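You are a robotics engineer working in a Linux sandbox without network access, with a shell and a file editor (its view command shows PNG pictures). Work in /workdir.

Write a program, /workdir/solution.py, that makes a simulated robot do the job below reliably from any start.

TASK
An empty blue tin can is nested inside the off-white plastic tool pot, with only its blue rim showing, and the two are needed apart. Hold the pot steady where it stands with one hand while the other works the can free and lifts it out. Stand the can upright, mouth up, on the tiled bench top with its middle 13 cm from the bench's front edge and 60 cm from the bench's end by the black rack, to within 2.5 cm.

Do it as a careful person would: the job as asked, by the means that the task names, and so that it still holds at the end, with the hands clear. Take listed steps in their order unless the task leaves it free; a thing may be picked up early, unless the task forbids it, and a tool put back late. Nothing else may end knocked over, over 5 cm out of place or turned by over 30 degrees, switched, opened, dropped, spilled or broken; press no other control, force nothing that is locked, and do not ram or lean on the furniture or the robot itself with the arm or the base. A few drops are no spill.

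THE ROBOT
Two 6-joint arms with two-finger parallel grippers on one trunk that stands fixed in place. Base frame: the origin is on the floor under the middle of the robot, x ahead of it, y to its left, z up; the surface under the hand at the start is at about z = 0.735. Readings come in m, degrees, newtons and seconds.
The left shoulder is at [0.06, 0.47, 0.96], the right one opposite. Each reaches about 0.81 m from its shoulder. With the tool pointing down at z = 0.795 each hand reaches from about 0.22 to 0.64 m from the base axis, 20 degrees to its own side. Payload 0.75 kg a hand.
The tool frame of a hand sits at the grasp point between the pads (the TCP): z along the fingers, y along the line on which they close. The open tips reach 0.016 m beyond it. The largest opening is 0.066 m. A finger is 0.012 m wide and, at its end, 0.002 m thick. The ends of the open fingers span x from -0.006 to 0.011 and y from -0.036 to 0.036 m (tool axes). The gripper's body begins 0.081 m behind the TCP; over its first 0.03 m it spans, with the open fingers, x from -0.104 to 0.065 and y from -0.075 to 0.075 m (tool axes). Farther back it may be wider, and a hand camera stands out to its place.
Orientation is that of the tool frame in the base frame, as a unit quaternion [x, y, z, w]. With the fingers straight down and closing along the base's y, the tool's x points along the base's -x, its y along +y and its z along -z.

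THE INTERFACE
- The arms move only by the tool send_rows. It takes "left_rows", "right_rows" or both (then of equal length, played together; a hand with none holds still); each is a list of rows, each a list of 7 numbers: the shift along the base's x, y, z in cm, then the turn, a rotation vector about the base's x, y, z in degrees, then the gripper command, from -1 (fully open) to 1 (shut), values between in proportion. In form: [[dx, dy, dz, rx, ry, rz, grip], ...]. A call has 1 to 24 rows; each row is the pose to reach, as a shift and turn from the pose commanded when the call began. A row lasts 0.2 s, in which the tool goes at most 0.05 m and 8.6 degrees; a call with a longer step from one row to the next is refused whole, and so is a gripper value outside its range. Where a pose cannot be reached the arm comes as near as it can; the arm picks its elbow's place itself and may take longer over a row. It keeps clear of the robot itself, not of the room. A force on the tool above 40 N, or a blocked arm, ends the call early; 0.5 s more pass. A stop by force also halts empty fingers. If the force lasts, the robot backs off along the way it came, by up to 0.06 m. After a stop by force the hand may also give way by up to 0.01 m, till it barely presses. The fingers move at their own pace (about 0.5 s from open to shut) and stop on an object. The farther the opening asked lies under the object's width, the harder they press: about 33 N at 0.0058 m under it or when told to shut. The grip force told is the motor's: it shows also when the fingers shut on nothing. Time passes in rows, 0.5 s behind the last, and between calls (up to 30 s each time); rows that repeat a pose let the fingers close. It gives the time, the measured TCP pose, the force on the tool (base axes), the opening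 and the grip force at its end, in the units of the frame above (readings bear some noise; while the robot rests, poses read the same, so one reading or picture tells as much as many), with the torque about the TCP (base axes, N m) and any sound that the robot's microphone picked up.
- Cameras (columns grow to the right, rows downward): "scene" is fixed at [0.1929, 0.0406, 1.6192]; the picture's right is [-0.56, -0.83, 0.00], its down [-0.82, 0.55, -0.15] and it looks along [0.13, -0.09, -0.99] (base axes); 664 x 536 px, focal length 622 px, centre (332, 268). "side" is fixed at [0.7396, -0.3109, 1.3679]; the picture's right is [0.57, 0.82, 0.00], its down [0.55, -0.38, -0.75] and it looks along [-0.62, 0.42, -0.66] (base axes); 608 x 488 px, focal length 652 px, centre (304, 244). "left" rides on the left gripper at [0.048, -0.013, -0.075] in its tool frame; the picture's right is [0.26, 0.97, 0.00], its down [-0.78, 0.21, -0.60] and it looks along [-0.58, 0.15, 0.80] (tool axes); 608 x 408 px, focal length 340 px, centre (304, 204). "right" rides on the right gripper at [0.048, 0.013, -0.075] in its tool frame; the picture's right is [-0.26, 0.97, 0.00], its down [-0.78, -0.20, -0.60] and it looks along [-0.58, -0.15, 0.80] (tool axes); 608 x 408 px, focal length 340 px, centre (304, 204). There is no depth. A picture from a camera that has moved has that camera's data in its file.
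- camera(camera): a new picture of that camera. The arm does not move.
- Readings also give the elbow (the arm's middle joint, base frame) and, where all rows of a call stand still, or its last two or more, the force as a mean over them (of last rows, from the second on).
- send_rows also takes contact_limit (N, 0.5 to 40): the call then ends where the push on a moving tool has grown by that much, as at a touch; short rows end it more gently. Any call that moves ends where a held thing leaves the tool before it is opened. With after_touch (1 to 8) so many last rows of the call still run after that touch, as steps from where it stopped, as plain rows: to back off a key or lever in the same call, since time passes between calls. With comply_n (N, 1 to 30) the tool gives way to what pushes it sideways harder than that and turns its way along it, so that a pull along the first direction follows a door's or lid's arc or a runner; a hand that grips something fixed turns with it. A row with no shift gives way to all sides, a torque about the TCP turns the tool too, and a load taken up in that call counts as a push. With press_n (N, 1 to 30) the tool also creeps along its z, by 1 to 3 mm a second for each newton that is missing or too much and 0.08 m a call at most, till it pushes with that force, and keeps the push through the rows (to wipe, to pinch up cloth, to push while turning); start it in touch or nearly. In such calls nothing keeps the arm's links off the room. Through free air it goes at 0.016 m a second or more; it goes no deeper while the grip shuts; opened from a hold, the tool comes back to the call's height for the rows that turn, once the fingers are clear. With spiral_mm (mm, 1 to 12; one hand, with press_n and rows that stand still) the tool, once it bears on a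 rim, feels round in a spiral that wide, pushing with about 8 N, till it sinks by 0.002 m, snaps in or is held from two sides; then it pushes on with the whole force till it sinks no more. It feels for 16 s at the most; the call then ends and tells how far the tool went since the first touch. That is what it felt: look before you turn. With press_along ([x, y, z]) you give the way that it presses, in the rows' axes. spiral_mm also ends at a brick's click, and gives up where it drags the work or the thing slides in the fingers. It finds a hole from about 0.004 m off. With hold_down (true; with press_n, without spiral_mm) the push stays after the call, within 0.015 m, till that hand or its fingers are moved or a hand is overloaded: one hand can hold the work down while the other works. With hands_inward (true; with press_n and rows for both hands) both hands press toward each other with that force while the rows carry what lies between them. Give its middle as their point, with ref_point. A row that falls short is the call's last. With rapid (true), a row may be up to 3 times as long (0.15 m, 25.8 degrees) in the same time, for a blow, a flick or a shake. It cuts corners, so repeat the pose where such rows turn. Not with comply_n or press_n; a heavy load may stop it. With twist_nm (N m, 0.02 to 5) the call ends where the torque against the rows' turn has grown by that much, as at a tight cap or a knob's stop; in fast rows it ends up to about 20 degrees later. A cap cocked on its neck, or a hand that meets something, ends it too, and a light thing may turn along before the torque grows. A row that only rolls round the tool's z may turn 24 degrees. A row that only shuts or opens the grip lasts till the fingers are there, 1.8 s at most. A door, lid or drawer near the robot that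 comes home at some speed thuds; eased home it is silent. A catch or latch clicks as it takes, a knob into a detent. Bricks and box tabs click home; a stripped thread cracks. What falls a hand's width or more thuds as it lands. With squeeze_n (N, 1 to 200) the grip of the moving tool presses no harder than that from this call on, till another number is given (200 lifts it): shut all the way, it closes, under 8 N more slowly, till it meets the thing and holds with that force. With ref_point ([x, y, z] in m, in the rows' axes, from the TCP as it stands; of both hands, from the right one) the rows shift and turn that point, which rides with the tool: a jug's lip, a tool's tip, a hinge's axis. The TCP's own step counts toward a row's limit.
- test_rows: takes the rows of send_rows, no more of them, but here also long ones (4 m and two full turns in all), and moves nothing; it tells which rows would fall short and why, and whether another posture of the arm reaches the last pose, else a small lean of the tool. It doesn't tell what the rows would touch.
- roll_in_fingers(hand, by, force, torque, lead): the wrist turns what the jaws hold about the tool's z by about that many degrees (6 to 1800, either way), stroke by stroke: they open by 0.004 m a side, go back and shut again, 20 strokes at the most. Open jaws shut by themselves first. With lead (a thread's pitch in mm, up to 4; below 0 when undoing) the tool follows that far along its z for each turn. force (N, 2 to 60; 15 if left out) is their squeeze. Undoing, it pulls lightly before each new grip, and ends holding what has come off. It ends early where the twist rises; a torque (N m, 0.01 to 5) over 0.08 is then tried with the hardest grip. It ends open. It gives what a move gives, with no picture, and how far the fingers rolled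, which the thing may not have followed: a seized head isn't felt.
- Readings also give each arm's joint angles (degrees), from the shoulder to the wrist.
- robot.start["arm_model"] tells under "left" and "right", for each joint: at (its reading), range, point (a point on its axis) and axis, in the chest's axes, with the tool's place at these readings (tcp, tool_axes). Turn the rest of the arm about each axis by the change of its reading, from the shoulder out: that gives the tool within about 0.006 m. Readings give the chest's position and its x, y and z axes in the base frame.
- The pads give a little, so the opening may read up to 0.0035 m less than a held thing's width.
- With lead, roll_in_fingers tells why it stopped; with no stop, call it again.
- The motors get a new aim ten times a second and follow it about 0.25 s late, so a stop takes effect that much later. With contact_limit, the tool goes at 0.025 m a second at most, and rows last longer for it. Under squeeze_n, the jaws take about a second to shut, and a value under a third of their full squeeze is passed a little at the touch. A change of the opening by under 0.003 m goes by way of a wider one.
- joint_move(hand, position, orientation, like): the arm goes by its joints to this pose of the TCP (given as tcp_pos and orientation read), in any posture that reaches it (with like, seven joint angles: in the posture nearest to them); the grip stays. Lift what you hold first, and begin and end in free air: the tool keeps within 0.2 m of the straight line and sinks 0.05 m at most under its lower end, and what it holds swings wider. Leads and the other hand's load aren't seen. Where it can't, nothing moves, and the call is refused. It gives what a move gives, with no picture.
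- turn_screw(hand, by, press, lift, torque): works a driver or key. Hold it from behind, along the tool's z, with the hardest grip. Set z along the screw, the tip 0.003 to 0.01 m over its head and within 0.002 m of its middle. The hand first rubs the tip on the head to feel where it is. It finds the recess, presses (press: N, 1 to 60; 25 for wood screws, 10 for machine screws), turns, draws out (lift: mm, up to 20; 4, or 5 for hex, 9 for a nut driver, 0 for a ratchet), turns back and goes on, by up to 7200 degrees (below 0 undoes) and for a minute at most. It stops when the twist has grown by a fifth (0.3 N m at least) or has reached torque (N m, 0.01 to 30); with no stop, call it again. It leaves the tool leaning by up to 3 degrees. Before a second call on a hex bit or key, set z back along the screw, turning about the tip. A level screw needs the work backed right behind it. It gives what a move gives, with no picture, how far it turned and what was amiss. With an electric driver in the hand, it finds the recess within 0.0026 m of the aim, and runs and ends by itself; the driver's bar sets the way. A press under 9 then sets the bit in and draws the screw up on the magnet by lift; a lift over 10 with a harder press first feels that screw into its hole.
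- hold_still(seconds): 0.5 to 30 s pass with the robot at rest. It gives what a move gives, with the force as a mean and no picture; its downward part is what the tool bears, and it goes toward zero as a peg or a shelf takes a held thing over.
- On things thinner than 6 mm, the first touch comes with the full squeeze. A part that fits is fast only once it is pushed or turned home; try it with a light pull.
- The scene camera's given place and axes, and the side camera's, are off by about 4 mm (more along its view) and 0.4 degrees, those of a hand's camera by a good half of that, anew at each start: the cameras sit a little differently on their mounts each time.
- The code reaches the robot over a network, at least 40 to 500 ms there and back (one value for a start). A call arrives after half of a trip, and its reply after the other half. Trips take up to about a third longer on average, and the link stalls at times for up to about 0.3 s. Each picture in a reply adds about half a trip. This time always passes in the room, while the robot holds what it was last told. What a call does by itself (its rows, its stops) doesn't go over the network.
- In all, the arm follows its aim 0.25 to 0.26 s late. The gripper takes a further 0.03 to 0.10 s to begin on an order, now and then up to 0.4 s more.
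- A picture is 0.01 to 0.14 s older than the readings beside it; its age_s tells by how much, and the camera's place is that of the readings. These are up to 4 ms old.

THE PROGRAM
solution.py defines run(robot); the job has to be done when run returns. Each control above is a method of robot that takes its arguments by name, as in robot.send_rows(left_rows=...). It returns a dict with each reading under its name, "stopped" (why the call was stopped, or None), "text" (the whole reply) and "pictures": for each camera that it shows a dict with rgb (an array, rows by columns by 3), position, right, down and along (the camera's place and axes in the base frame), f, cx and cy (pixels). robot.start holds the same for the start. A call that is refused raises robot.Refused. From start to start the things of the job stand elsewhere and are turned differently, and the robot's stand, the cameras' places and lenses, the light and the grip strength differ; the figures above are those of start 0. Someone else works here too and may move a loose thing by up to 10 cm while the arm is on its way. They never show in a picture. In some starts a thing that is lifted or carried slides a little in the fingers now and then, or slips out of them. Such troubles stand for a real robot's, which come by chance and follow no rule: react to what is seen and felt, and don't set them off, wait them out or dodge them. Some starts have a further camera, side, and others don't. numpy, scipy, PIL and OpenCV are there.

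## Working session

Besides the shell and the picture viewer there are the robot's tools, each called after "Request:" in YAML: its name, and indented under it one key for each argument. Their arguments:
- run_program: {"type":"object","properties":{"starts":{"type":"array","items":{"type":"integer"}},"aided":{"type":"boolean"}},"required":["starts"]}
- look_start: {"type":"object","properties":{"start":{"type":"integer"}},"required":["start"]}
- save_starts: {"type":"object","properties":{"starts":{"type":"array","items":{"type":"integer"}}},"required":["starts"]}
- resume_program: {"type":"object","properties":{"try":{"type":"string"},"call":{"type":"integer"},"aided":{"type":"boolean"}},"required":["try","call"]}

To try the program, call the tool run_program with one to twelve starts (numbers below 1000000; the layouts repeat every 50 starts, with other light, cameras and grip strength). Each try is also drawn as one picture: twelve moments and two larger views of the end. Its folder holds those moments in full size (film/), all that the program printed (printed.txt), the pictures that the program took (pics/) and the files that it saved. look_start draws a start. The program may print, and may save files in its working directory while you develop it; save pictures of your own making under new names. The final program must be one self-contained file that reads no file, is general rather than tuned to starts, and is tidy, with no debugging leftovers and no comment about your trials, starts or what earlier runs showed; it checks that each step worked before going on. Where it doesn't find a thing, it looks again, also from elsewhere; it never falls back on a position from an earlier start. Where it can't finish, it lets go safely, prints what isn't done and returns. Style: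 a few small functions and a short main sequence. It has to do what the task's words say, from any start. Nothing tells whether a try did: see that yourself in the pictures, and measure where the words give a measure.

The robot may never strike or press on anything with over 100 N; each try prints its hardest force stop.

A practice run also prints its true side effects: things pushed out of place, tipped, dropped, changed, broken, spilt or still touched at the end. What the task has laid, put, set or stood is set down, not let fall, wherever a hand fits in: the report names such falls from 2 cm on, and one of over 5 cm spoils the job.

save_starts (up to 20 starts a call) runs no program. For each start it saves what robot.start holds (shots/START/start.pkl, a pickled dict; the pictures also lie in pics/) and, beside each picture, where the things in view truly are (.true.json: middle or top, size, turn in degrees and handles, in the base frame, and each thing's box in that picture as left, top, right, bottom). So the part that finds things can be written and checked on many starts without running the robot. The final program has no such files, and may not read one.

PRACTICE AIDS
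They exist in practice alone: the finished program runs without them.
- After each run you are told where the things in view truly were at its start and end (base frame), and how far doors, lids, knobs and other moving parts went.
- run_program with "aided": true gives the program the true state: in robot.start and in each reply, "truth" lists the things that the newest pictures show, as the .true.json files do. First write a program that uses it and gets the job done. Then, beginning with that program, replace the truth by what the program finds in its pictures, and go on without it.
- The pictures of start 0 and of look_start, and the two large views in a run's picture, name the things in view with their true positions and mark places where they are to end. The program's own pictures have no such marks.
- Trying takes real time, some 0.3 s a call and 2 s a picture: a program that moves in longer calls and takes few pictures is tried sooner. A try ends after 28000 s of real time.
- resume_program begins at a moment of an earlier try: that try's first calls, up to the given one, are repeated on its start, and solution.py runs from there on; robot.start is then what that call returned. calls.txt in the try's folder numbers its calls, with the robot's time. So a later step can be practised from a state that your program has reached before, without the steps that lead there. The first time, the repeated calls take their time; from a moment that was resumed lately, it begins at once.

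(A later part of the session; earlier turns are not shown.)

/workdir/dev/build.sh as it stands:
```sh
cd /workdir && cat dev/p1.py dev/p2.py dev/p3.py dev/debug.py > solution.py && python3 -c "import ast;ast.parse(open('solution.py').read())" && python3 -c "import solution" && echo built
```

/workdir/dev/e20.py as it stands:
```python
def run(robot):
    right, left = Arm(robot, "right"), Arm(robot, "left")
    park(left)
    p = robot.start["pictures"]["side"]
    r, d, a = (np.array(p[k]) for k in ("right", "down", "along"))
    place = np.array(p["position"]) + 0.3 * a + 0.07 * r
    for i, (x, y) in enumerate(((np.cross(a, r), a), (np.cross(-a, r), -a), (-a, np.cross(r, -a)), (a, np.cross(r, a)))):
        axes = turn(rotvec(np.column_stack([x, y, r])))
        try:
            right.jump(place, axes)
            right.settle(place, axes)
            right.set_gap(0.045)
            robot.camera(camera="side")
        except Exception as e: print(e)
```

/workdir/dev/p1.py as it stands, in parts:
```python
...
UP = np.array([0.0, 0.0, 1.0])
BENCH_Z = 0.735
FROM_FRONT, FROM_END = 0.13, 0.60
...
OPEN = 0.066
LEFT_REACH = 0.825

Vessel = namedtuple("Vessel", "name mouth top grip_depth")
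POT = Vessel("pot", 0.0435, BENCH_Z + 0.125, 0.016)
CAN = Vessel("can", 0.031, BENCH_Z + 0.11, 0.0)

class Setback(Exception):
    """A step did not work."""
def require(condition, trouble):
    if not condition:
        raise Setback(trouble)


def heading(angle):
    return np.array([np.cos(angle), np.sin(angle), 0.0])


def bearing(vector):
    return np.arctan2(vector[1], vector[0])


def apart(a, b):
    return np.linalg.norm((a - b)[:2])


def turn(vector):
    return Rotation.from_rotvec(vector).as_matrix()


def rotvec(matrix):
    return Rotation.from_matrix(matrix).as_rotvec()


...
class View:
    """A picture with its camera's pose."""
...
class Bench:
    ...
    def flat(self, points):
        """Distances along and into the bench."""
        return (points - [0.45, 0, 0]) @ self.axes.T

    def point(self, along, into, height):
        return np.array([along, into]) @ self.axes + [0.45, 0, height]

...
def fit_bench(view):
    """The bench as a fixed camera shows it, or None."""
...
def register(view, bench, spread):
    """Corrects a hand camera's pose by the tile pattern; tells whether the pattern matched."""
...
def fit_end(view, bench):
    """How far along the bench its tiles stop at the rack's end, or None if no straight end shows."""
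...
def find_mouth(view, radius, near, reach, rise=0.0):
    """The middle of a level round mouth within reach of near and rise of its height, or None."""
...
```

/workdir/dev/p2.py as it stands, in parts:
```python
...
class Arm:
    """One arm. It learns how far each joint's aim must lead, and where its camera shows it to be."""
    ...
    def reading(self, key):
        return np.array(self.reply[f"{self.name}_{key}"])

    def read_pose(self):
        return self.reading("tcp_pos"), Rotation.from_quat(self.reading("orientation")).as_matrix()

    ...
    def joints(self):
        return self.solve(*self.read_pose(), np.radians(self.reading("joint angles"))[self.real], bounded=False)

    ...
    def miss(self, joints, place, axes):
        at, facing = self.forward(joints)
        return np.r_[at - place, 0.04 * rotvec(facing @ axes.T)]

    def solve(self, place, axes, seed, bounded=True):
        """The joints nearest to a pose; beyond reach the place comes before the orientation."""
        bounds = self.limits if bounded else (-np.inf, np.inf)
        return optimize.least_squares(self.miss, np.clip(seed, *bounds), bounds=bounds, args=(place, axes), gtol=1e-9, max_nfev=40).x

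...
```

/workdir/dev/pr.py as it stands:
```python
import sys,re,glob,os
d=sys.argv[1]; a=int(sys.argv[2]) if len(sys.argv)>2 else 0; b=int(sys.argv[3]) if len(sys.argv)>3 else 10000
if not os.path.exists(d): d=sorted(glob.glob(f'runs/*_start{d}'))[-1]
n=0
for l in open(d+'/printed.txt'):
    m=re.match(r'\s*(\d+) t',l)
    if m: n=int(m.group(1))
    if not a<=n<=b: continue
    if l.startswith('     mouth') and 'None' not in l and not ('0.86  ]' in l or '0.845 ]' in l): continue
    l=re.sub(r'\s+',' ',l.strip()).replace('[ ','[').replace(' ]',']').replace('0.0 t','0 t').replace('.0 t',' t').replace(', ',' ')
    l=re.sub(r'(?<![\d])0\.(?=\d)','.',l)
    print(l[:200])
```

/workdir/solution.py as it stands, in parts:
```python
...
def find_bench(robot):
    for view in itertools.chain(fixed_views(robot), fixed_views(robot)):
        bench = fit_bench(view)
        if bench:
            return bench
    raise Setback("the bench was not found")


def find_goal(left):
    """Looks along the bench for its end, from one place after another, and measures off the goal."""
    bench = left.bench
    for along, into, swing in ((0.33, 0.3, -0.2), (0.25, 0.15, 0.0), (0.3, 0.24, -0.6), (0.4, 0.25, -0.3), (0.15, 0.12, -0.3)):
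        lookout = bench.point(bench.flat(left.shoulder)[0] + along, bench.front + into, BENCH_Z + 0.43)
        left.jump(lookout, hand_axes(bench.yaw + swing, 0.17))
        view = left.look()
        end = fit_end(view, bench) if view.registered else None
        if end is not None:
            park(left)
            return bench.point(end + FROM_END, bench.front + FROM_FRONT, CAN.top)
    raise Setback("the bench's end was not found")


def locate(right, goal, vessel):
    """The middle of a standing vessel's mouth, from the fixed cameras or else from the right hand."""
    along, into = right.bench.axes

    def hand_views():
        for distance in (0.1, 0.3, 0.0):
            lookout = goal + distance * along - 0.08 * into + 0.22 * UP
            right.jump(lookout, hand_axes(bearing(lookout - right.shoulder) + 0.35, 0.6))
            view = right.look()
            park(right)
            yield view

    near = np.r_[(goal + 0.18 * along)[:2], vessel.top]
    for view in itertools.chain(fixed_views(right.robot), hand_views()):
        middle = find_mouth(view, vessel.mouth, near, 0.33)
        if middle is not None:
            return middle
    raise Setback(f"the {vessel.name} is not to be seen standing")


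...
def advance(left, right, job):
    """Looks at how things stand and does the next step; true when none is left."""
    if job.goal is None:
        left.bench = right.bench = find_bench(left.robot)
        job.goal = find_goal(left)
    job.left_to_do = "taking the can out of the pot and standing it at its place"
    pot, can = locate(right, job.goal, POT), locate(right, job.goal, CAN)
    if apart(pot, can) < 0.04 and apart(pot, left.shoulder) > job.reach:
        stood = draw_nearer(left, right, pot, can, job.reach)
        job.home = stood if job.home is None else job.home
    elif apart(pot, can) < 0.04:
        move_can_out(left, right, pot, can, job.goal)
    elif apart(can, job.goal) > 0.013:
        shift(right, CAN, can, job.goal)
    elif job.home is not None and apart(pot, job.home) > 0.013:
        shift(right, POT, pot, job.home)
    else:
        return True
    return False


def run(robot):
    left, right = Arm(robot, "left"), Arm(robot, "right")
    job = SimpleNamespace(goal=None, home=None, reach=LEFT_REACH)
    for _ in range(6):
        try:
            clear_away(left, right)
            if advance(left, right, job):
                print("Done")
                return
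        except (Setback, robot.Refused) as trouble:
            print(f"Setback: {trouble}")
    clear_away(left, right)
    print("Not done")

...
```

View /workdir/dev/a.png

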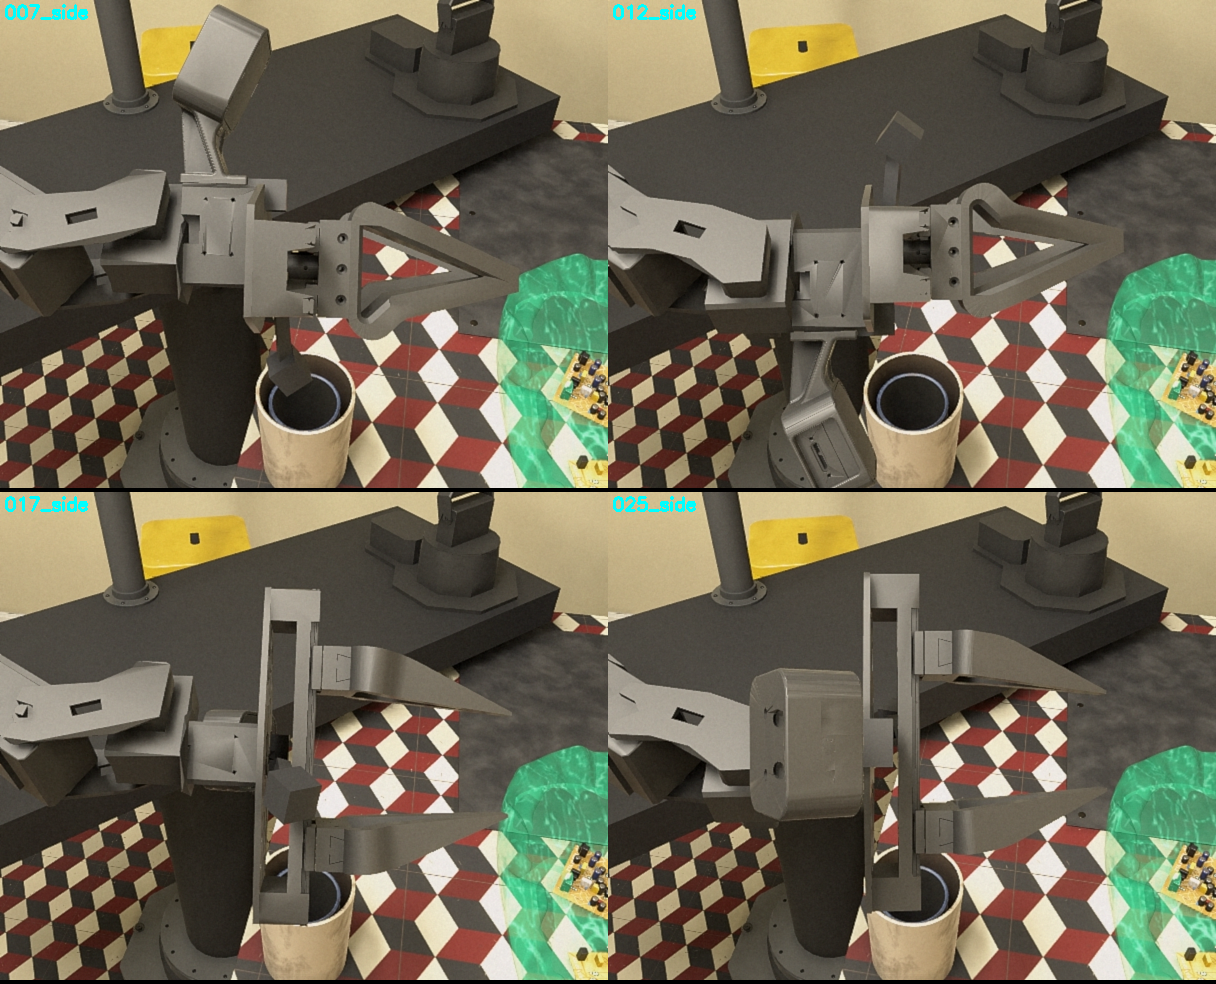

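```bash
cd /workdir && cat > dev/k1.py <<'E'
import pickle,glob,sys,numpy as np
from scipy.spatial.transform import Rotation as Ro
from scipy import optimize
exec(open('dev/p1.py').read()+open('dev/p2.py').read())
np.set_printoptions(precision=4,suppress=True,linewidth=200)
class R: pass
allq=[]
for s in (0,1,3,32,33,46):
    r=R(); r.start=pickle.load(open(f'shots/{s}/start.pkl','rb'))
    L=pickle.load(open(f'runs/014_start{s}/log.pkl','rb'))
    for h in ('left','right'):
        a=Arm(r,h); E=[];D=[]
        for n,k,rep in L:
            if n in('send_rows','joint_move'):
                a.reply=rep; q=np.radians(a.reading('joint angles'))[a.real]
                E.append(a.miss(q,*a.read_pose())); D.append(np.degrees(a.joints()-q)); allq.append((s,h,q,*a.read_pose(),np.array(r.start['chest position'])))
        E=np.array(E);D=np.array(D); print(s,h,'pos err max',np.abs(E[:,:3]).max(0)*1000,'rot',np.degrees(np.abs(E[:,3:]).max()/0.04).round(2),'dq max',np.abs(D).max(0).round(1))
def fk(q,p,h):
    Rz=lambda a:turn([0,0,a]);Ry=lambda a:turn([0,a,0]);Rx=lambda a:turn([a,0,0])
    sg=-1 if h=='left' else 1
    R1=Rz(sg*q[0])@Ry(q[1]+p[6]); x=R1@[p[0],0,p[1]]
    R2=R1@Ry(q[2]-np.pi/2+p[7]); x=x+R2@[p[2],0,0]
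    R3=R2@Rx(sg*q[3])@Ry(q[4]); x=x+R3@[p[3],0,0]
    R4=R3@Rx(sg*q[5]); x=x+R4@[0,p[4],p[5]]
    return x,R4
def res(p): return np.concatenate([fk(q,p,h)[0]+np.array([0.06,0.47 if h=='left' else -0.47,0.96])-P for s,h,q,P,A,c in allq])
f=optimize.least_squares(res,[0.06,0.3,0.3,0.2,0,0,0,0]); print(f.x, np.abs(f.fun).max(), f.fun.std())
for i in (0,100,300): s,h,q,P,A,c=allq[i]; print(h,c,(fk(q,f.x,h)[1].T@A).round(3).tolist())
E
python3 dev/k1.py; python3 - <<'E'
import numpy as np
from scipy import optimize
# spread-grip geometry: tip centre at origin, D under the can's rim
def corners(th,h):
    out=[]
    for sg in (-1,1):
        # point on edge: -s*z + sg*(0.006+0.356 s)*x ; z=(sin,-cos), x=(cos,sin)
        s=(h-sg*0.006*np.sin(th))/(np.cos(th)+sg*0.356*np.sin(th))
        out.append((-s*np.sin(th)+sg*(0.006+0.356*s)*np.cos(th),0.002+0.42*s))
    return np.array(out)
for deg in (15,20,25,30,35,40):
  for D in (0.010,0.015):
    th=np.radians(deg); c=corners(th,D)
    x0,g=optimize.fsolve(lambda v:np.hypot(c[:,0]-v[0],c[:,1]+v[1]/2)-0.031,[-0.01,0.04])
    p=corners(th,D+0.011)
    r=lambda f:np.hypot(p[:,0]-x0+f,p[:,1]+g/2).max()
    print(deg,D,'tip ahead of can centre %.4f gap %.4f'%(-x0,g),'TCP ahead %.4f above %.4f'%(-x0-0.016*np.sin(th),0.016*np.cos(th)-D),'r at pot rim, fwd 0/3/6: %.4f %.4f %.4f'%(r(0),r(0.003),r(0.006)))
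E
python3 dev/pr.py 1 20 42
```

```text
0 left pos err max [0.6752 0.7047 0.8638] rot 0.17 dq max [0.1 0.1 0.2 0.5 0.2 0.4]
0 right pos err max [0.8279 0.4593 0.8379] rot 0.15 dq max [0.1 0.1 0.2 0.1 0.2 0.2]
1 left pos err max [0.718  0.7068 0.6683] rot 0.19 dq max [0.2 0.1 0.1 0.3 0.2 0.3]
1 right pos err max [0.631  0.5918 0.7134] rot 0.15 dq max [0.1 0.2 0.4 0.2 0.3 0.2]
3 left pos err max [0.6952 0.7744 1.137 ] rot 0.18 dq max [0.1 0.2 0.3 1.1 0.2 1.1]
3 right pos err max [0.6111 0.6358 0.7934] rot 0.19 dq max [0.1 0.2 0.5 0.1 0.4 0.2]
32 left pos err max [0.7221 0.5945 1.1775] rot 0.17 dq max [0.1 0.1 0.3 0.7 0.2 0.6]
32 right pos err max [0.7085 0.6972 0.8673] rot 0.19 dq max [0.1 0.2 0.4 0.1 0.3 0.1]
33 left pos err max [0.4118 0.6206 0.6637] rot 0.16 dq max [0.1 0.1 0.1 0.4 0.2 0.3]
33 right pos err max [0.5307 0.7749 0.8743] rot 0.17 dq max [0.1 0.4 0.8 0.2 0.3 0.2]
46 left pos err max [0.6064 0.6867 0.6377] rot 0.19 dq max [0.1 0.4 0.7 0.4 0.5 0.2]
46 right pos err max [0.6841 0.4379 0.9202] rot 0.19 dq max [0.1 0.2 0.2 0.3 0.2 0.3]
[ 0.0707  0.2976  0.3     0.1997  0.      0.0001 -0.0372  0.0373] 0.0011173805924999947 0.0002931687084546722
left [0.0001 0.     0.9601] [[0.002, 0.0, 1.0], [0.0, 1.0, -0.0], [-1.0, 0.0, 0.002]]
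left [0.0002 0.0001 0.96  ] [[0.001, -0.0, 1.0], [-0.003, 1.0, 0.0], [-1.0, -0.003, 0.001]]
right [-0.   -0.    0.96] [[0.001, -0.002, 1.0], [0.001, 1.0, 0.002], [-1.0, 0.001, 0.001]]
15 0.01 tip ahead of can centre 0.0068 gap 0.0453 TCP ahead 0.0027 above 0.0055 r at pot rim, fwd 0/3/6: 0.0384 0.0373 0.0381
15 0.015 tip ahead of can centre 0.0083 gap 0.0394 TCP ahead 0.0041 above 0.0005 r at pot rim, fwd 0/3/6: 0.0387 0.0375 0.0384
20 0.01 tip ahead of can centre 0.0091 gap 0.0443 TCP ahead 0.0037 above 0.0050 r at pot rim, fwd 0/3/6: 0.0392 0.0381 0.0378
20 0.015 tip ahead of can centre 0.0111 gap 0.0380 TCP ahead 0.0056 above 0.0000 r at pot rim, fwd 0/3/6: 0.0396 0.0384 0.0379
25 0.01 tip ahead of can centre 0.0116 gap 0.0428 TCP ahead 0.0048 above 0.0045 r at pot rim, fwd 0/3/6: 0.0403 0.0391 0.0381
25 0.015 tip ahead of can centre 0.0141 gap 0.0361 TCP ahead 0.0073 above -0.0005 r at pot rim, fwd 0/3/6: 0.0408 0.0395 0.0383
30 0.01 tip ahead of can centre 0.0141 gap 0.0408 TCP ahead 0.0061 above 0.0039 r at pot rim, fwd 0/3/6: 0.0418 0.0405 0.0394
30 0.015 tip ahead of can centre 0.0173 gap 0.0333 TCP ahead 0.0093 above -0.0011 r at pot rim, fwd 0/3/6: 0.0425 0.0410 0.0397
35 0.01 tip ahead of can centre 0.0169 gap 0.0381 TCP ahead 0.0077 above 0.0031 r at pot rim, fwd 0/3/6: 0.0439 0.0424 0.0411
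35 0.015 tip ahead of can centre 0.0207 gap 0.0294 TCP ahead 0.0115 above -0.0019 r at pot rim, fwd 0/3/6: 0.0449 0.0432 0.0417
40 0.01 tip ahead of can centre 0.0199 gap 0.0341 TCP ahead 0.0096 above 0.0023 r at pot rim, fwd 0/3/6: 0.0470 0.0454 0.0439
40 0.015 tip ahead of can centre 0.0245 gap 0.0235 TCP ahead 0.0142 above -0.0027 r at pot rim, fwd 0/3/6: 0.0483 0.0465 0.0447
20 t33 L move [.3941 .0057 .89] err [-0. 1. -.8] [.3 .1 0.] F [-6.6 11.3 4.1] gap .066 | pot [.434 -.033 .798] y-45 t0; can [.438 -.036 .794] y-45 t0;
21 t33 L look True q .99 21111 twist [-.7 -1.8 -0.] shift [11.3 .5 9.5]
21 t33 L find pot [.4351 -.0264 .8611] score .96 moved [.2 -.2 1.5]
22 t34 L set_gap .0 at [.3952 .0061 .8912] F [-5.7 9. 5.4] gap .0 | pot [.434 -.033 .798] y-45 t0; can [.438 -.036 .794] y-45 t0;
23 t36 L move [.3943 .0055 .8795] err [1.2 .5 -.1] [.1 .2 .1] F [1.3 -.5 6.6] gap .0 | pot [.434 -.033 .798] y-45 t0; can [.438 -.036 .794] y-45 t0;
24 t37 L move [.3943 .0055 .8715] err [0. -.3 1.2] [-.2 0. .3] F [1.9 -1.2 5.4] gap .0 | pot [.434 -.033 .798] y-45 t0; can [.438 -.036 .794] y-45 t0;
25 t39 L move [.3943 .0055 .8675] err [.3 -.7 3.5] [-.5 -.3 -.1] F [1.4 -2.7 7.] gap .0 | pot [.434 -.033 .798] y-45 t0; can [.438 -.036 .794] y-45 t0;
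26 t40 L move [.3943 .0055 .8635] err [1.6 -1.4 6.8] [-.6 -.4 0.] F [-6.9 10.5 12.1] gap .0 | pot [.434 -.033 .798] y-45 t0; can [.438 -.036 .794] y-45 t0;
27 t42 R jump [.4356 -.0392 .9835] err [-3.3 -5.7 1.] q [44.7 24.6 0. 74.9 14.5 54.3 149.3] lean 30
28 t42 R look True q .99 19669 twist [-3.8 -2.9 5.7] shift [-2. 5.1 -8.4]
28 t42 R find can [.4371 -.0311 .8455] score .95 moved [-2. -1.3 -.6]
29 t45 R move [.4371 -.0311 .8855] err [-3. -3.6 -6.7] [-1. .6 -.3] F [3.5 4.3 6.9] gap .066 | pot [.435 -.033 .798] y-45 t0; can [.438 -.037 .794] y-45 t0;
30 t47 R move [.4371 -.0311 .8855] err [-.9 -1.3 -1.5] [-0. .3 -.1] F [3. 4. -6.2] gap .066 | pot [.435 -.033 .798] y-45 t0; can [.438 -.037 .794] y-45 t0;
31 t48 R move [.4371 -.0311 .8855] err [-.1 1.3 -1.7] [-.3 -.3 .6] F [-13.7 -14.2 .2] gap .066 | pot [.435 -.033 .798] y-45 t0; can [.438 -.037 .794] y-45 t0;
32 t50 R move [.4371 -.0311 .8855] err [.2 .4 -1.8] [-.2 -.2 .4] F [15.4 14.2 -3.1] gap .066 | pot [.435 -.033 .798] y-45 t0; can [.438 -.037 .794] y-45 t0;
33 t50 R look True q .99 17151 twist [-3.9 -2.4 6.7] shift [-2.1 6.8 -7.4]
33 t50 R find can [.4389 -.0316 .8483] score .95 moved [1.8 -.5 2.7]
34 t51 R set_gap .02 at [.4379 -.03 .885] F [12.8 12.5 -5.1] gap .0204 | pot [.435 -.033 .798] y-45 t0; can [.438 -.037 .794] y-45 t0;
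35 t53 R move [.4389 -.0316 .8483] err [.9 -.4 1.8] [.1 -.1 -.2] F [5.1 2.9 6.1] gap .0204 | pot [.435 -.033 .798] y-45 t0; can [.438 -.037 .794] y-45 t0;
36 t59 R set_gap .066 at [.4369 -.0282 .8511] F [2.6 3.9 7.] gap .0384 | pot [.437 -.034 .798] y-43 t0; can [.438 -.036 .795] y-43 t2;
37 t61 R move [.436 -.0272 .8631] err [-2.4 -1. -7.1] [-.7 .4 -.1] F [.8 .4 -11.8] gap .042 | pot [.437 -.034 .798] y-43 t0; can [.438 -.037 .798] y-42 t4;
38 t62 R move [.436 -.0272 .8631] err [-.8 .4 -1.6] [-.3 .5 .2] F [-3.1 -2.2 -12.9] gap .042 | pot [.437 -.034 .798] y-43 t0; can [.44 -.036 .804] y-41 t4;
39 t66 R move [.436 -.0272 .9911] err [-1.1 -2.5 .8] [-.2 .3 -0.] F [-.9 -.5 -12.8] gap .042 | pot [.437 -.034 .798] y-43 t0; can [.442 -.039 .934] y-43 t5;
40 t68 L move [.3959 .0041 .8824] err [1.2 -1.4 1.6] [-.6 0. .2] F [6.5 -12.1 -11.2] gap .0 | pot [.437 -.034 .798] y-43 t0; can [.443 -.039 .936] y-43 t5;
41 t70 L move [.353 .0379 .955] err [1.5 -.3 4.] [-.4 -0. 0.] F [6.5 -12.8 -8.6] gap .0 | pot [.437 -.034 .798] y-43 t0; can [.444 -.038 .937] y-43 t5;
42 t72 L set_gap .066 at [.3545 .038 .9588] F [.7 -1.1 1.3] gap .066 | pot [.437 -.034 .798] y-43 t0; can [.444 -.038 .938] y-42 t5;
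```

```bash
cd /workdir && cat > dev/k2.py <<'E'
import pickle,glob,sys,numpy as np
exec(open('dev/p1.py').read()+open('dev/p2.py').read())
np.set_printoptions(precision=2,suppress=True,linewidth=200)
class R: pass
rows=[]
for d in sorted(glob.glob(sys.argv[1] if len(sys.argv)>1 else 'runs/014_*')):
    s=int(d.split('start')[1])
    r=R(); r.start=pickle.load(open(f'shots/{s%50}/start.pkl','rb'))
    L=pickle.load(open(d+'/log.pkl','rb'))
    for h in ('left','right'):
        a=Arm(r,h); cmd=None; prev=None
        for n,k,rep in L:
            if n=='joint_move' and k['hand']==h:
                cmd=np.array(k['position']),Rotation.from_quat(k['orientation']).as_matrix(); a.reply=rep; prev=a.joints(); pa=a.solve(*cmd,prev,bounded=False)
            elif n=='send_rows' and h+'_rows' in k and cmd is not None:
                if rep['stopped']: cmd=None; continue
                rr=np.array(k[h+'_rows']); c0=cmd
                cmd=c0[0]+rr[-1,:3]/100, turn(np.radians(rr[-1,3:6]))@c0[1]
                a.reply=rep; q=a.joints(); aim=a.solve(*cmd,q,bounded=False)
                back=a.solve(c0[0]+rr[max(len(rr)-5,0),:3]/100, turn(np.radians(rr[max(len(rr)-5,0),3:6]))@c0[1],q,bounded=False)
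                rows.append((s,h=='right',len(rr),*q,*(q-prev),*(aim-q),*(aim-back))); prev=q
                if len(rr)==1 and rep['clock']>0 and rep[h+'_finger_gap']<0.06 and rr[0,6]==-1 and s==1: print(rep['text'])
D=np.array(rows); np.save('dev/leads.npy',D)
q,dq,lead,last=(np.degrees(D[:,3+6*i:9+6*i]) for i in range(4))
for j in (0,1,2,4):
    print('joint',j)
    for s in np.unique(D[:,0]):
        for h in (0,1):
            out=''
            for sg in (1,-1):
                m=(D[:,0]==s)&(D[:,1]==h)&(sg*dq[:,j]>0.3)&(sg*last[:,j]>=0)&(q[:,2]>30)
                if m.any(): out+=' | %+d n%2d med %5.2f (%5.2f..%5.2f)'%(sg,m.sum(),np.median(lead[m,j]),*np.percentile(lead[m,j],[15,85]))
            print('  %2d'%s,'LR'[h],out)
E
python3 dev/k2.py
```

```text
clock: 59.0
left_tcp_pos: [0.386, 0.0025, 0.8611]
left_orientation: [0.802, -0.273, 0.5, 0.178]
left_wrist_force: [-1.7, 3.0, 8.3]
left_mean force: [-1.76, 3.21, 8.37]
left_torque: [0.03, 0.08, -0.02]
left_finger_gap: 0.0
left_gripper_force: 20.7
left_joint angles: [62.5, 32.6, 0.0, 108.3, -134.4, 31.1, -29.4]
left_elbow: [0.158, 0.2822, 1.1809]
right_tcp_pos: [0.439, -0.035, 0.8585]
right_orientation: [0.826, 0.484, 0.225, -0.178]
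right_wrist_force: [2.6, 3.9, 7.0]
right_mean force: [3.23, 4.03, 7.18]
right_torque: [-0.09, 0.52, 0.15]
right_finger_gap: 0.0384
right_gripper_force: 0.1
right_joint angles: [44.4, 33.6, 0.0, 86.7, 26.0, 31.2, 144.7]
right_elbow: [0.214, -0.319, 1.1769]
right joints allow a turn about the tool's z of: [30.0, -320.0]
chest position: [-0.0, 0.0001, 0.96]
chest axes: [[1.0, 0.0, 0.0002], [0.0, 1.0, 0.0], [-0.0002, 0.0, 1.0]]
joint 0
   0 L  | +1 n 2 med  0.07 ( 0.06.. 0.08)
   0 R  | +1 n 2 med  0.14 ( 0.12.. 0.15) | -1 n 1 med -0.13 (-0.13..-0.13)
   1 L  | +1 n 1 med  0.46 ( 0.46.. 0.46) | -1 n 1 med -0.12 (-0.12..-0.12)
   1 R  | +1 n 3 med  0.01 (-0.23.. 0.14) | -1 n 3 med -0.12 (-0.20..-0.04)
   3 L  | +1 n 4 med  0.15 ( 0.01.. 0.18) | -1 n18 med -0.14 (-0.21..-0.06)
   3 R  | -1 n 4 med -0.11 (-0.16..-0.07)
  32 L  | +1 n 1 med  0.04 ( 0.04.. 0.04) | -1 n 1 med -0.22 (-0.22..-0.22)
  32 R  | +1 n 8 med  0.12 (-0.02.. 0.32) | -1 n 4 med -0.23 (-0.39..-0.03)
  33 L  | +1 n 2 med  0.06 (-0.04.. 0.15) | -1 n 3 med -0.08 (-0.15.. 0.01)
  33 R  | +1 n 2 med  0.15 ( 0.15.. 0.16)
  46 L  | +1 n 2 med -0.04 (-0.09.. 0.02) | -1 n 3 med -0.26 (-0.30..-0.23)
  46 R  | +1 n 5 med  0.15 ( 0.00.. 0.23) | -1 n 2 med -0.22 (-0.24..-0.21)
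joint 1
   0 L  | +1 n 4 med -0.29 (-0.37..-0.18) | -1 n 3 med -2.69 (-2.88..-2.58)
   0 R  | +1 n 7 med -0.55 (-0.65..-0.21) | -1 n 4 med -2.81 (-3.11..-2.72)
   1 L  | +1 n 6 med -0.20 (-0.27.. 0.13) | -1 n 2 med -2.44 (-2.56..-2.31)
   1 R  | +1 n 9 med -0.43 (-0.77..-0.25) | -1 n 4 med -3.07 (-3.10..-3.04)
   3 L  | +1 n11 med -0.73 (-0.83..-0.56) | -1 n16 med -2.93 (-3.48..-2.21)
   3 R  | +1 n 6 med -0.21 (-0.44..-0.03) | -1 n 1 med -2.38 (-2.38..-2.38)
  32 L  | +1 n 4 med -0.40 (-0.47..-0.17) | -1 n 3 med -3.25 (-3.30..-2.99)
  32 R  | +1 n13 med -0.34 (-0.45..-0.13) | -1 n14 med -2.86 (-3.36..-1.84)
  33 L  | +1 n 9 med -0.12 (-0.20..-0.01) | -1 n 3 med -2.45 (-2.57..-2.29)
  33 R  | +1 n 4 med  0.97 (-0.06.. 2.04) | -1 n 5 med -0.45 (-2.21.. 3.10)
  46 L  | +1 n 5 med -0.17 (-0.21..-0.11) | -1 n 4 med -2.38 (-2.48..-2.21)
  46 R  | +1 n 8 med -0.53 (-0.59..-0.18) | -1 n 8 med -2.67 (-2.98..-2.47)
joint 2
   0 L  | +1 n 3 med  0.22 ( 0.02.. 0.24) | -1 n 3 med -0.63 (-0.71..-0.57)
   0 R  | +1 n 5 med  0.19 ( 0.14.. 0.20) | -1 n 8 med -1.17 (-1.42..-0.82)
   1 L  | +1 n 2 med  0.03 (-0.11.. 0.17) | -1 n 2 med -0.60 (-0.65..-0.56)
   1 R  | +1 n 6 med -0.05 (-0.40.. 0.17) | -1 n 9 med -0.93 (-1.64..-0.62)
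   3 L  | +1 n26 med  0.39 (-0.33.. 0.82) | -1 n 8 med -0.69 (-1.05.. 0.19)
   3 R  | +1 n 6 med -0.19 (-0.49.. 0.44) | -1 n 4 med -0.11 (-0.61.. 0.35)
  32 L  | +1 n 5 med  0.04 (-0.35.. 0.14) | -1 n 4 med -0.94 (-1.64..-0.16)
  32 R  | +1 n18 med -0.06 (-0.61.. 0.16) | -1 n16 med -0.81 (-1.40..-0.47)
  33 L  | +1 n 3 med -0.11 (-0.11.. 0.11) | -1 n 6 med -0.76 (-0.87..-0.60)
  33 R  | +1 n 7 med -0.11 (-1.23.. 0.65) | -1 n 4 med -7.19 (-8.16..-2.85)
  46 L  | +1 n 3 med  0.16 ( 0.15.. 0.37) | -1 n 4 med -0.81 (-0.90..-0.65)
  46 R  | +1 n 5 med  0.20 ( 0.16.. 0.26) | -1 n 7 med -1.27 (-1.44..-0.61)
joint 4
   0 L  | +1 n 4 med  0.42 ( 0.23.. 0.44) | -1 n 2 med -0.00 (-0.00.. 0.00)
   0 R  | +1 n 8 med  0.39 ( 0.16.. 0.56) | -1 n 7 med -0.44 (-0.58..-0.17)
   1 L  | +1 n 5 med  0.40 ( 0.18.. 0.50) | -1 n 2 med  0.29 ( 0.11.. 0.46)
   1 R  | +1 n 8 med  0.16 (-0.24.. 0.49) | -1 n 6 med -0.13 (-0.30.. 0.23)
   3 L  | +1 n 8 med -0.07 (-0.24.. 0.12) | -1 n27 med -0.36 (-0.63..-0.01)
   3 R  | +1 n 1 med -0.44 (-0.44..-0.44) | -1 n 5 med  0.05 (-0.06.. 0.07)
  32 L  | +1 n 2 med -0.04 (-0.16.. 0.07) | -1 n 6 med -0.30 (-0.32..-0.26)
  32 R  | +1 n17 med  0.16 (-0.02.. 0.54) | -1 n20 med -0.10 (-0.40.. 0.18)
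  33 L  | +1 n 8 med  0.40 (-0.06.. 0.56) | -1 n 4 med -0.01 (-0.18.. 0.11)
  33 R  | +1 n 5 med  0.62 (-0.32.. 6.93) | -1 n 6 med  0.31 ( 0.10.. 2.53)
  46 L  | +1 n 8 med  0.36 ( 0.28.. 0.58) | -1 n 3 med -0.11 (-0.15.. 0.20)
  46 R  | +1 n11 med  0.09 (-0.35.. 0.39) | -1 n 8 med -0.28 (-0.56.. 0.05)
```

```bash
cd /workdir && python3 - <<'E'
p=open('dev/p1.py').read()
p=p.replace("LEFT_REACH = 0.825\n","""HOLDING_REACH = 0.815
SAG_AND_PLAY = np.radians([[0, -1.55, -0.37, 0, 0.1, 0], [0.15, 1.2, 0.48, 0.1, 0.22, 0.05]]).T
""")
p=p.replace('BENCH_Z + 0.125, 0.016)','BENCH_Z + 0.125, 0.022)').replace('BENCH_Z + 0.11, 0.0)','BENCH_Z + 0.11, 0.004)')
open('dev/p1.py','w').write(p)
E
cat > dev/p2.py <<'E'


# Moving


def hand_axes(azimuth, lean):
    """Tool axes that lean from straight down toward azimuth, with the camera on the upper side."""
    z = np.sin(lean) * heading(azimuth) - np.cos(lean) * UP
    y = heading(azimuth - np.pi / 2)
    return np.column_stack([np.cross(y, z), y, z])


class Arm:
    """One arm. It learns how far each joint's aim must lead, and where its camera shows it to be."""

    def __init__(self, robot, name):
        self.robot, self.name, self.reply = robot, name, robot.start
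        self.side = 1 if name == "left" else -1
        model, chest = robot.start["arm_model"][name], np.array(robot.start["chest position"])
        self.real = np.ptp(model["range"], axis=1) > 0
        self.rest, self.limits = np.radians(model["at"])[self.real], np.radians(model["range"])[self.real].T
        self.limits += np.radians([[5, 5, 28, 5, 5, 5], [-5, -3, -5, -5, -5, -5]])
        self.pivots, self.hinges = (model["point"] + chest)[self.real], np.array(model["axis"])[self.real]
        self.rest_place, self.rest_axes = model["tcp"] + chest, turn(rotvec(np.transpose(model["tool_axes"])))
        self.shoulder, self.hand_length = self.pivots[1], np.linalg.norm(self.rest_place - self.pivots[4])
        self.aim, self.grip = self.joints(), -1.0
        self.sag_and_play, self.doubt = SAG_AND_PLAY.copy(), np.tile(np.eye(2), (6, 1, 1))
        self.shift, self.twist = np.zeros(3), np.eye(3)
        self.bench = self.load = None

    def reading(self, key):
        return np.array(self.reply[f"{self.name}_{key}"])

    def read_pose(self):
        return self.reading("tcp_pos"), Rotation.from_quat(self.reading("orientation")).as_matrix()

    def pose(self):
        place, axes = self.read_pose()
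        return place + self.shift, self.twist @ axes

    def joints(self):
        return self.solve(*self.read_pose(), np.radians(self.reading("joint angles"))[self.real], bounded=False)

    def stretch(self, place, axes):
        """The distance from the shoulder to the wrist that a pose needs."""
        return np.linalg.norm(place - self.shift - self.hand_length * self.twist.T @ axes[:, 2] - self.shoulder)

    def forward(self, joints):
        spin, slide = np.eye(3), np.zeros(3)
        for pivot, step in zip(self.pivots, turn(self.hinges * (joints - self.rest)[:, None])):
            spin, slide = spin @ step, slide + spin @ (pivot - step @ pivot)
        return spin @ self.rest_place + slide, spin @ self.rest_axes

    def miss(self, joints, place, axes):
        at, facing = self.forward(joints)
        return np.r_[at - place, 0.04 * rotvec(facing @ axes.T)]

    def solve(self, place, axes, seed, bounded=True):
        """The joints nearest to a pose; beyond reach the place comes before the orientation."""
        bounds = self.limits if bounded else (-np.inf, np.inf)
        return optimize.least_squares(self.miss, np.clip(seed, *bounds), bounds=bounds, args=(place, axes), gtol=1e-9, max_nfev=40).x

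    def posture(self, place, axes):
        """The joints for a pose with the wrist least rolled."""
        waist = self.hinges[0, 2] * bearing(place - self.shoulder)
        found = [self.solve(place, axes, [waist, 0.5, 1.4, first, 0.6, last]) for first, last in itertools.product((-1.8, 0, 1.8), (-1.8, 1.8))]
        return min(found, key=lambda q: np.linalg.norm(self.miss(q, place, axes)) + 1e-4 * np.abs(q[3:]).max())

    def stopped(self):
        """Whether the last call was cut short. Only at long reach may mere joint friction read as a great force."""
        if self.reply["stopped"]:
            print("STOP", self.reply["stopped"][:90], self.reading("joint angles"), self.reading("finger_gap"))  #DBG
            self.aim = self.joints() + self.sag_and_play[:, 0]
            self.doubt += np.diag([1.0, 0.0])
            require(self.stretch(*self.pose()) > 0.54, f"the {self.name} arm was stopped: {self.reply['stopped']}")
        return bool(self.reply["stopped"])

    def tries(self):
        yield from range(6)
        raise Setback(f"the {self.name} arm is stopped again and again")

    def jump(self, place, axes):
        """Goes through free air by the joints."""
        aim = self.posture(place, axes) + SAG_AND_PLAY[:, 0]
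        place, axes = self.forward(aim)
        like = np.zeros(len(self.real))
        like[self.real] = np.degrees(aim)
        for _ in self.tries():
            self.reply = self.robot.joint_move(hand=self.name, position=place.tolist(), like=like.tolist(), orientation=Rotation.from_matrix(axes).as_quat().tolist())
            self.aim, self.shift, self.twist = aim, np.zeros(3), np.eye(3)
            self.doubt += np.diag([1.0, 0.25])
            if not self.stopped():
                return

    def send(self, aims):
        """Plays joint aims as rows; tells whether they all ran."""
        for first in range(0, len(aims), 24):
            start, facing = self.forward(self.aim)
            poses = [self.forward(aim) for aim in aims[first:first + 24]]
            rows = [np.r_[100 * (p - start), np.degrees(rotvec(a @ facing.T)), self.grip].tolist() for p, a in poses]
            self.reply = self.robot.send_rows(**{f"{self.name}_rows": rows})
            self.aim = aims[first:first + 24][-1]
            if self.stopped():
                return False
        return True

    def set_gap(self, gap):
        self.grip = 1 - 2 * gap / OPEN
        for _ in self.tries():
            if self.send([self.aim]):
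                return

    def plan(self, place, axes, step):
        """The aims for a straight line, and the way each joint last turns; one that turns back first takes up its play."""
        held = joints = self.joints()
        start, facing = self.forward(joints)
        shift, swing = place - self.pose()[0], rotvec(self.twist.T @ axes @ facing.T)
        count = int(max(np.linalg.norm(shift) / step, np.linalg.norm(swing) / 0.05)) + 1
        aims, way, lead = [self.aim], np.zeros(6), self.aim - joints
        for share in np.arange(1, count + 1) / count:
            joints = self.solve(start + share * shift, turn(share * swing) @ facing, joints)
            moving = np.abs(joints - held) > [0.001, 0.001, 0.001, 0.006, 0.004, 0.01]
            way = np.where(moving, np.sign(joints - held), way)
            lead = np.where(moving, self.sag_and_play[:, 0] + way * self.sag_and_play[:, 1], lead)
            slack = np.abs(held + lead - aims[-1]).max()
            if slack > 0.015:
                aims.extend(np.linspace(aims[-1], held + lead, int(slack / 0.04) + 2)[1:])
            held = np.where(moving, joints, held)
            aims.append(held + lead)
        return aims[1:] + aims[-1:] * 2, way

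    def move(self, place, axes, step=0.015, free=True):
        distance = np.linalg.norm(place - self.pose()[0])
        for _ in self.tries():
            aims, way = self.plan(place, axes, step)
            if self.send(aims):
                return self.learn(way * free, distance)

    def learn(self, way, distance):
        """A Kalman step on the sag and play of each joint that turned freely."""
        leads = self.aim - self.joints()
        self.doubt += np.diag([4.0, 1.0]) * (distance + 0.005)
        for joint in np.flatnonzero(way):
            weights, doubt = np.array([1, way[joint]]), self.doubt[joint]
            gain = doubt @ weights / (weights @ doubt @ weights + 0.005)
            self.sag_and_play[joint] += gain * (leads[joint] - weights @ self.sag_and_play[joint])
            doubt -= np.outer(gain, weights @ doubt)
        self.sag_and_play = np.clip(self.sag_and_play, SAG_AND_PLAY * [1, 0.3] - [0.02, 0], SAG_AND_PLAY * [1, 2] + [0.02, 0.003])

    def settle(self, place, axes, step=0.015, within=0.005):
        for _ in range(4):
            self.move(place, axes, step)
            if np.linalg.norm(self.pose()[0] - place) < within:
                return
        require(np.linalg.norm(self.pose()[0] - place) < within + 0.006, f"the {self.name} hand cannot get to its place")

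    def bear_down(self, place, axes, above):
        """Lowers the hand from above place by small steps, until what lies under it holds it back."""
        for height in np.arange(above, -0.021, -0.004):
            self.move(place + height * UP, axes, step=0.003, free=False)
            if self.pose()[0][2] > place[2] + height + 0.0065:
                return
        raise Setback(f"the {self.name} hand met nothing")

    def look(self):
        """A picture from the hand; where the tiles show, they correct the hand's pose."""
        view = View(self.robot.camera(camera=self.name)["pictures"][self.name])
        tcp, axes = self.read_pose()[0], view.axes
        offset = view.place - tcp
        view.place, view.axes = tcp + self.shift + self.twist @ offset, self.twist @ axes
        view.registered = register(view, self.bench, 0.04 if self.shift.any() else 0.14)
        if view.registered:
            self.twist = view.axes @ axes.T
            self.shift = view.place - self.twist @ offset - tcp
        return view

    def find(self, vessel, near, reach):
        middle = find_mouth(self.look(), vessel.mouth, near, reach, rise=0.012)
        require(middle is not None, f"the {self.name} hand does not see the {vessel.name}")
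        return middle

    def park(self):
        """Draws the empty hand up from its work, opens it and takes it out of the cameras' way."""
        place, axes = self.pose()
        home = self.shoulder + [0.28, 0.0, 0.13]
        if place[2] < POT.top + 0.08:
            self.move(place + 0.012 * UP, axes, step=0.006)
            self.move(place + 0.06 * (UP - axes[:, 2]), axes)
        if self.grip > -1:
            self.set_gap(OPEN)
        if np.linalg.norm(place - home) > 0.03:
            self.jump(home, hand_axes(-self.side * np.pi / 2, 0.0))


class Load:
    """A vessel that hangs on fingers spread inside its mouth. It is steered by the middle of its foot."""

    def __init__(self, arm, vessel, foot, azimuth, lean):
        place, axes = arm.pose()
        self.arm, self.vessel, self.azimuth, self.lean = arm, vessel, azimuth, lean
        self.offset, self.gap = axes.T @ (foot - place), arm.reading("finger_gap")

    def held(self):
        return self.arm.reading("finger_gap") < OPEN - 0.003

    def hang(self):
        """The foot in tool axes; the tapered fingers part further as the vessel slides down them."""
        return self.offset + [0, 0, self.arm.reading("finger_gap") - self.gap]

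    def foot(self):
        place, axes = self.arm.pose()
        return place + axes @ self.hang()

    def hand_pose(self, foot):
        """The hand's pose for this place of the foot; where the arm would fall short, the hand leans more."""
        for lean in self.lean + np.radians(np.arange(20)):
            axes = hand_axes(self.azimuth, lean)
            if self.arm.stretch(foot - axes @ self.hang(), axes) < 0.592:
                break
        return foot - axes @ self.hang(), axes

    def carry(self, foot, step=0.012, within=0.008):
        self.arm.settle(*self.hand_pose(foot), step, within)
        require(self.held(), f"the {self.vessel.name} slipped off the fingers")

    def set_down(self, foot, above=0.012):
        self.arm.bear_down(*self.hand_pose(foot), above)
        self.let_go()

    def let_go(self):
        self.arm.set_gap(0.01)
        self.arm.load = None
        self.arm.park()
E
cat > dev/p3.py <<'E'


# The steps of the job


def fixed_views(robot):
    for name in ("scene", "side"):
        if name in robot.start["pictures"]:
            yield View(robot.camera(camera=name)["pictures"][name])


def find_bench(robot):
    for view in itertools.chain(fixed_views(robot), fixed_views(robot)):
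        bench = fit_bench(view)
        if bench:
            return bench
    raise Setback("the bench was not found")


def find_goal(left):
    """Looks along the bench for its end, from one place after another, and measures off the goal."""
    bench = left.bench
    for along, into, swing in ((0.33, 0.3, -0.2), (0.25, 0.15, 0.0), (0.3, 0.24, -0.6), (0.4, 0.25, -0.3), (0.15, 0.12, -0.3)):
        lookout = bench.point(bench.flat(left.shoulder)[0] + along, bench.front + into, BENCH_Z + 0.43)
        left.jump(lookout, hand_axes(bench.yaw + swing, 0.17))
        view = left.look()
        end = fit_end(view, bench) if view.registered else None
        if end is not None:
            left.park()
            return bench.point(end + FROM_END, bench.front + FROM_FRONT, CAN.top)
    raise Setback("the bench's end was not found")


def locate(right, goal, vessel):
    """The middle of a standing vessel's mouth, from the fixed cameras or else from the right hand."""
    along, into = right.bench.axes

    def hand_views():
        for distance in (0.1, 0.3, 0.0):
            lookout = goal + distance * along - 0.08 * into + 0.22 * UP
            right.jump(lookout, hand_axes(bearing(lookout - right.shoulder) + 0.35, 0.6))
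            view = right.look()
            right.park()
            yield view

    near = np.r_[(goal + 0.18 * along)[:2], vessel.top]
    for view in itertools.chain(fixed_views(right.robot), hand_views()):
        middle = find_mouth(view, vessel.mouth, near, 0.33)
        if middle is not None:
            return middle
    raise Setback(f"the {vessel.name} is not to be seen standing")


def on_bench(place):
    return np.r_[place[:2], BENCH_Z]


def hold_pot(arm, pot):
    """Presses the pot down with the shut fingers on the near side of its rim; returns where it stands."""
    straight = bearing(pot - arm.shoulder)
    azimuth = straight + np.copysign(np.radians(15), arm.bench.yaw - straight)
    axes = hand_axes(azimuth, np.radians(65))
    to_grip = -0.039 * heading(azimuth) - axes @ [-0.004, 0.0, 0.016]
    arm.jump(pot + to_grip - 0.03 * heading(azimuth) + 0.11 * UP, axes)
    pot = arm.find(POT, pot, 0.1)
    for height in (0.045, 0.022):
        arm.settle(pot + to_grip + height * UP, axes)
        pot = arm.find(POT, pot, 0.02)
    arm.set_gap(0.0)
    arm.settle(pot + to_grip + 0.008 * UP, axes, within=0.002)
    arm.bear_down(pot + to_grip, axes, above=0.0)
    return pot


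def to_grip(vessel, axes):
    """From a mouth's middle to the TCP, such that the leaning, tapered fingers bear evenly on the rim."""
    return 0.5 * vessel.mouth * axes[:, 2] * [1, 1, 0] / -axes[2, 2] + vessel.grip_depth * axes[:, 2]


def least_lean(arm, vessel, mouth, azimuth, spot):
    """The steepest attitude in which the hand can grip the vessel and bring it to spot with a bent elbow."""
    for lean in np.radians(np.arange(15, 40)):
        here, there = hand_axes(azimuth, lean), hand_axes(bearing(spot - arm.shoulder), lean)
        if max(arm.stretch(mouth + to_grip(vessel, here), here), arm.stretch(spot + to_grip(vessel, there), there)) < 0.575 + 0.02 * lean:
            break
    return lean


def take(arm, vessel, mouth, spot, nudge=np.zeros(3)):
    """Spreads the fingers inside a vessel's mouth, with the wrist swung away from the other arm."""
    azimuth = bearing(mouth - arm.shoulder) - arm.side * np.radians(20)
    lean = least_lean(arm, vessel, mouth, azimuth, spot)
    axes = hand_axes(azimuth, lean)
    nudge = nudge + 0.007 * np.tan(lean) * heading(azimuth)
    offset = nudge + to_grip(vessel, axes)
    arm.jump(mouth + offset + 0.13 * UP - 0.03 * heading(azimuth), axes)
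    mouth = arm.find(vessel, mouth, 0.1)
    arm.settle(mouth + offset + (0.04 + vessel.grip_depth) * UP, axes)
    mouth = arm.find(vessel, mouth, 0.02)
    arm.set_gap(0.005)
    arm.settle(mouth + offset + 0.02 * UP, axes, step=0.008, within=0.003)
    arm.settle(mouth + offset, axes, step=0.006, within=0.004)
    arm.set_gap(OPEN)
    foot = mouth + nudge + (arm.pose()[0] - mouth - offset) * [1, 1, 0] - (vessel.top - BENCH_Z) * UP
    arm.load = Load(arm, vessel, foot, azimuth, lean)
    require(0.02 < arm.load.gap < 0.056, f"the fingers have no good hold of the {vessel.name}")
    return arm.load


def stand(load, spot):
    """Brings the load low over the spot, checks the hand's pose there and sets it down."""
    load.carry(on_bench(spot) + 0.022 * UP)
    load.arm.look()
    load.carry(on_bench(spot) + 0.016 * UP, within=0.004)
    load.set_down(on_bench(spot))


def draw_nearer(taker, holder, pot, can, distance):
    """Slides a pot that is beyond the holder's reach toward it, by the can inside; returns where it stood."""
    way = heading(bearing(holder.shoulder - pot))
    load = take(taker, CAN, can, can + distance * way, (pot - can) * [0.5, 0.5, 0])
    start = load.foot() + (pot - can) * [0.5, 0.5, 0]
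    for slide in (0.0, distance + 0.009, distance - 0.003):
        load.carry(start + slide * way + 0.008 * UP, step=0.006, within=0.004)
    load.set_down(start + slide * way, above=0.004)
    return np.r_[start[:2], POT.top]


def move_can_out(taker, holder, pot, can, goal):
    inward = (pot - can) * [0.5, 0.5, 0]
    can = can - pot + hold_pot(holder, pot)
    rest = holder.reading("tcp_pos")
    load = take(taker, CAN, can, goal, inward)
    require(np.linalg.norm(taker.reply[f"{holder.name}_tcp_pos"] - rest) < 0.006, "the holding fingers slid off the pot")
    foot = load.foot() + inward + 0.004 * heading(bearing(holder.pose()[1][:, 2]))
    load.carry(foot + 0.012 * UP, step=0.006)
    load.carry(foot + 0.147 * UP, step=0.01)
    holder.park()
    clear = on_bench(foot + (goal - foot) * min(1, 0.115 / apart(goal, foot)))
    load.azimuth = bearing(goal - taker.shoulder)
    load.carry(clear + 0.15 * UP)
    load.carry(clear + 0.03 * UP)
    stand(load, goal)


def shift(arm, vessel, mouth, spot):
    load = take(arm, vessel, mouth, spot)
    load.carry(load.foot() + 0.022 * UP, step=0.006)
    stand(load, spot)


def clear_away(arms):
    """Sets down whatever is held, where it is, and parks both hands."""
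    for arm in arms:
        if arm.load and arm.load.held():
            foot = arm.load.foot()
            arm.load.set_down(on_bench(foot), above=foot[2] - BENCH_Z)
        elif arm.load:
            arm.load.let_go()
    for arm in arms:
        arm.park()


def nearest_first(arms, place):
    return sorted(arms, key=lambda arm: apart(place, arm.shoulder))


def advance(left, right, job):
    """Looks at how things stand and does the next step; true when none is left."""
    if job.goal is None:
        left.bench = right.bench = find_bench(left.robot)
        job.goal = find_goal(left)
    pot, can = locate(right, job.goal, POT), locate(right, job.goal, CAN)
    taker, holder = nearest_first((left, right), can)
    if apart(pot, can) < 0.04 and apart(pot, holder.shoulder) > job.reach + 0.01:
        stood = draw_nearer(taker, holder, pot, can, apart(pot, holder.shoulder) - job.reach + 0.005)
        job.home = stood if job.home is None else job.home
    elif apart(pot, can) < 0.04:
        move_can_out(taker, holder, pot, can, job.goal)
    elif apart(can, job.goal) > 0.013:
        shift(taker, CAN, can, job.goal)
    elif job.home is not None and apart(pot, job.home) > 0.013:
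        shift(nearest_first((left, right), pot)[0], POT, pot, job.home)
    else:
        return True
    return False


def run(robot):
    left, right = Arm(robot, "left"), Arm(robot, "right")
    job = SimpleNamespace(goal=None, home=None, reach=HOLDING_REACH)
    for _ in range(6):
        try:
            clear_away((left, right))
            if advance(left, right, job):
                print("Done")
                return
        except (Setback, robot.Refused) as trouble:
            print(f"Setback: {trouble}")
    clear_away((left, right))
    print("Not done")
E
cat >> dev/debug.py <<'E'
_adv = advance
def advance(*a):
    r = _adv(*a)
    if r: print(' \n' * 1200)
    return r
E
sh dev/build.sh
```

```text
built
```

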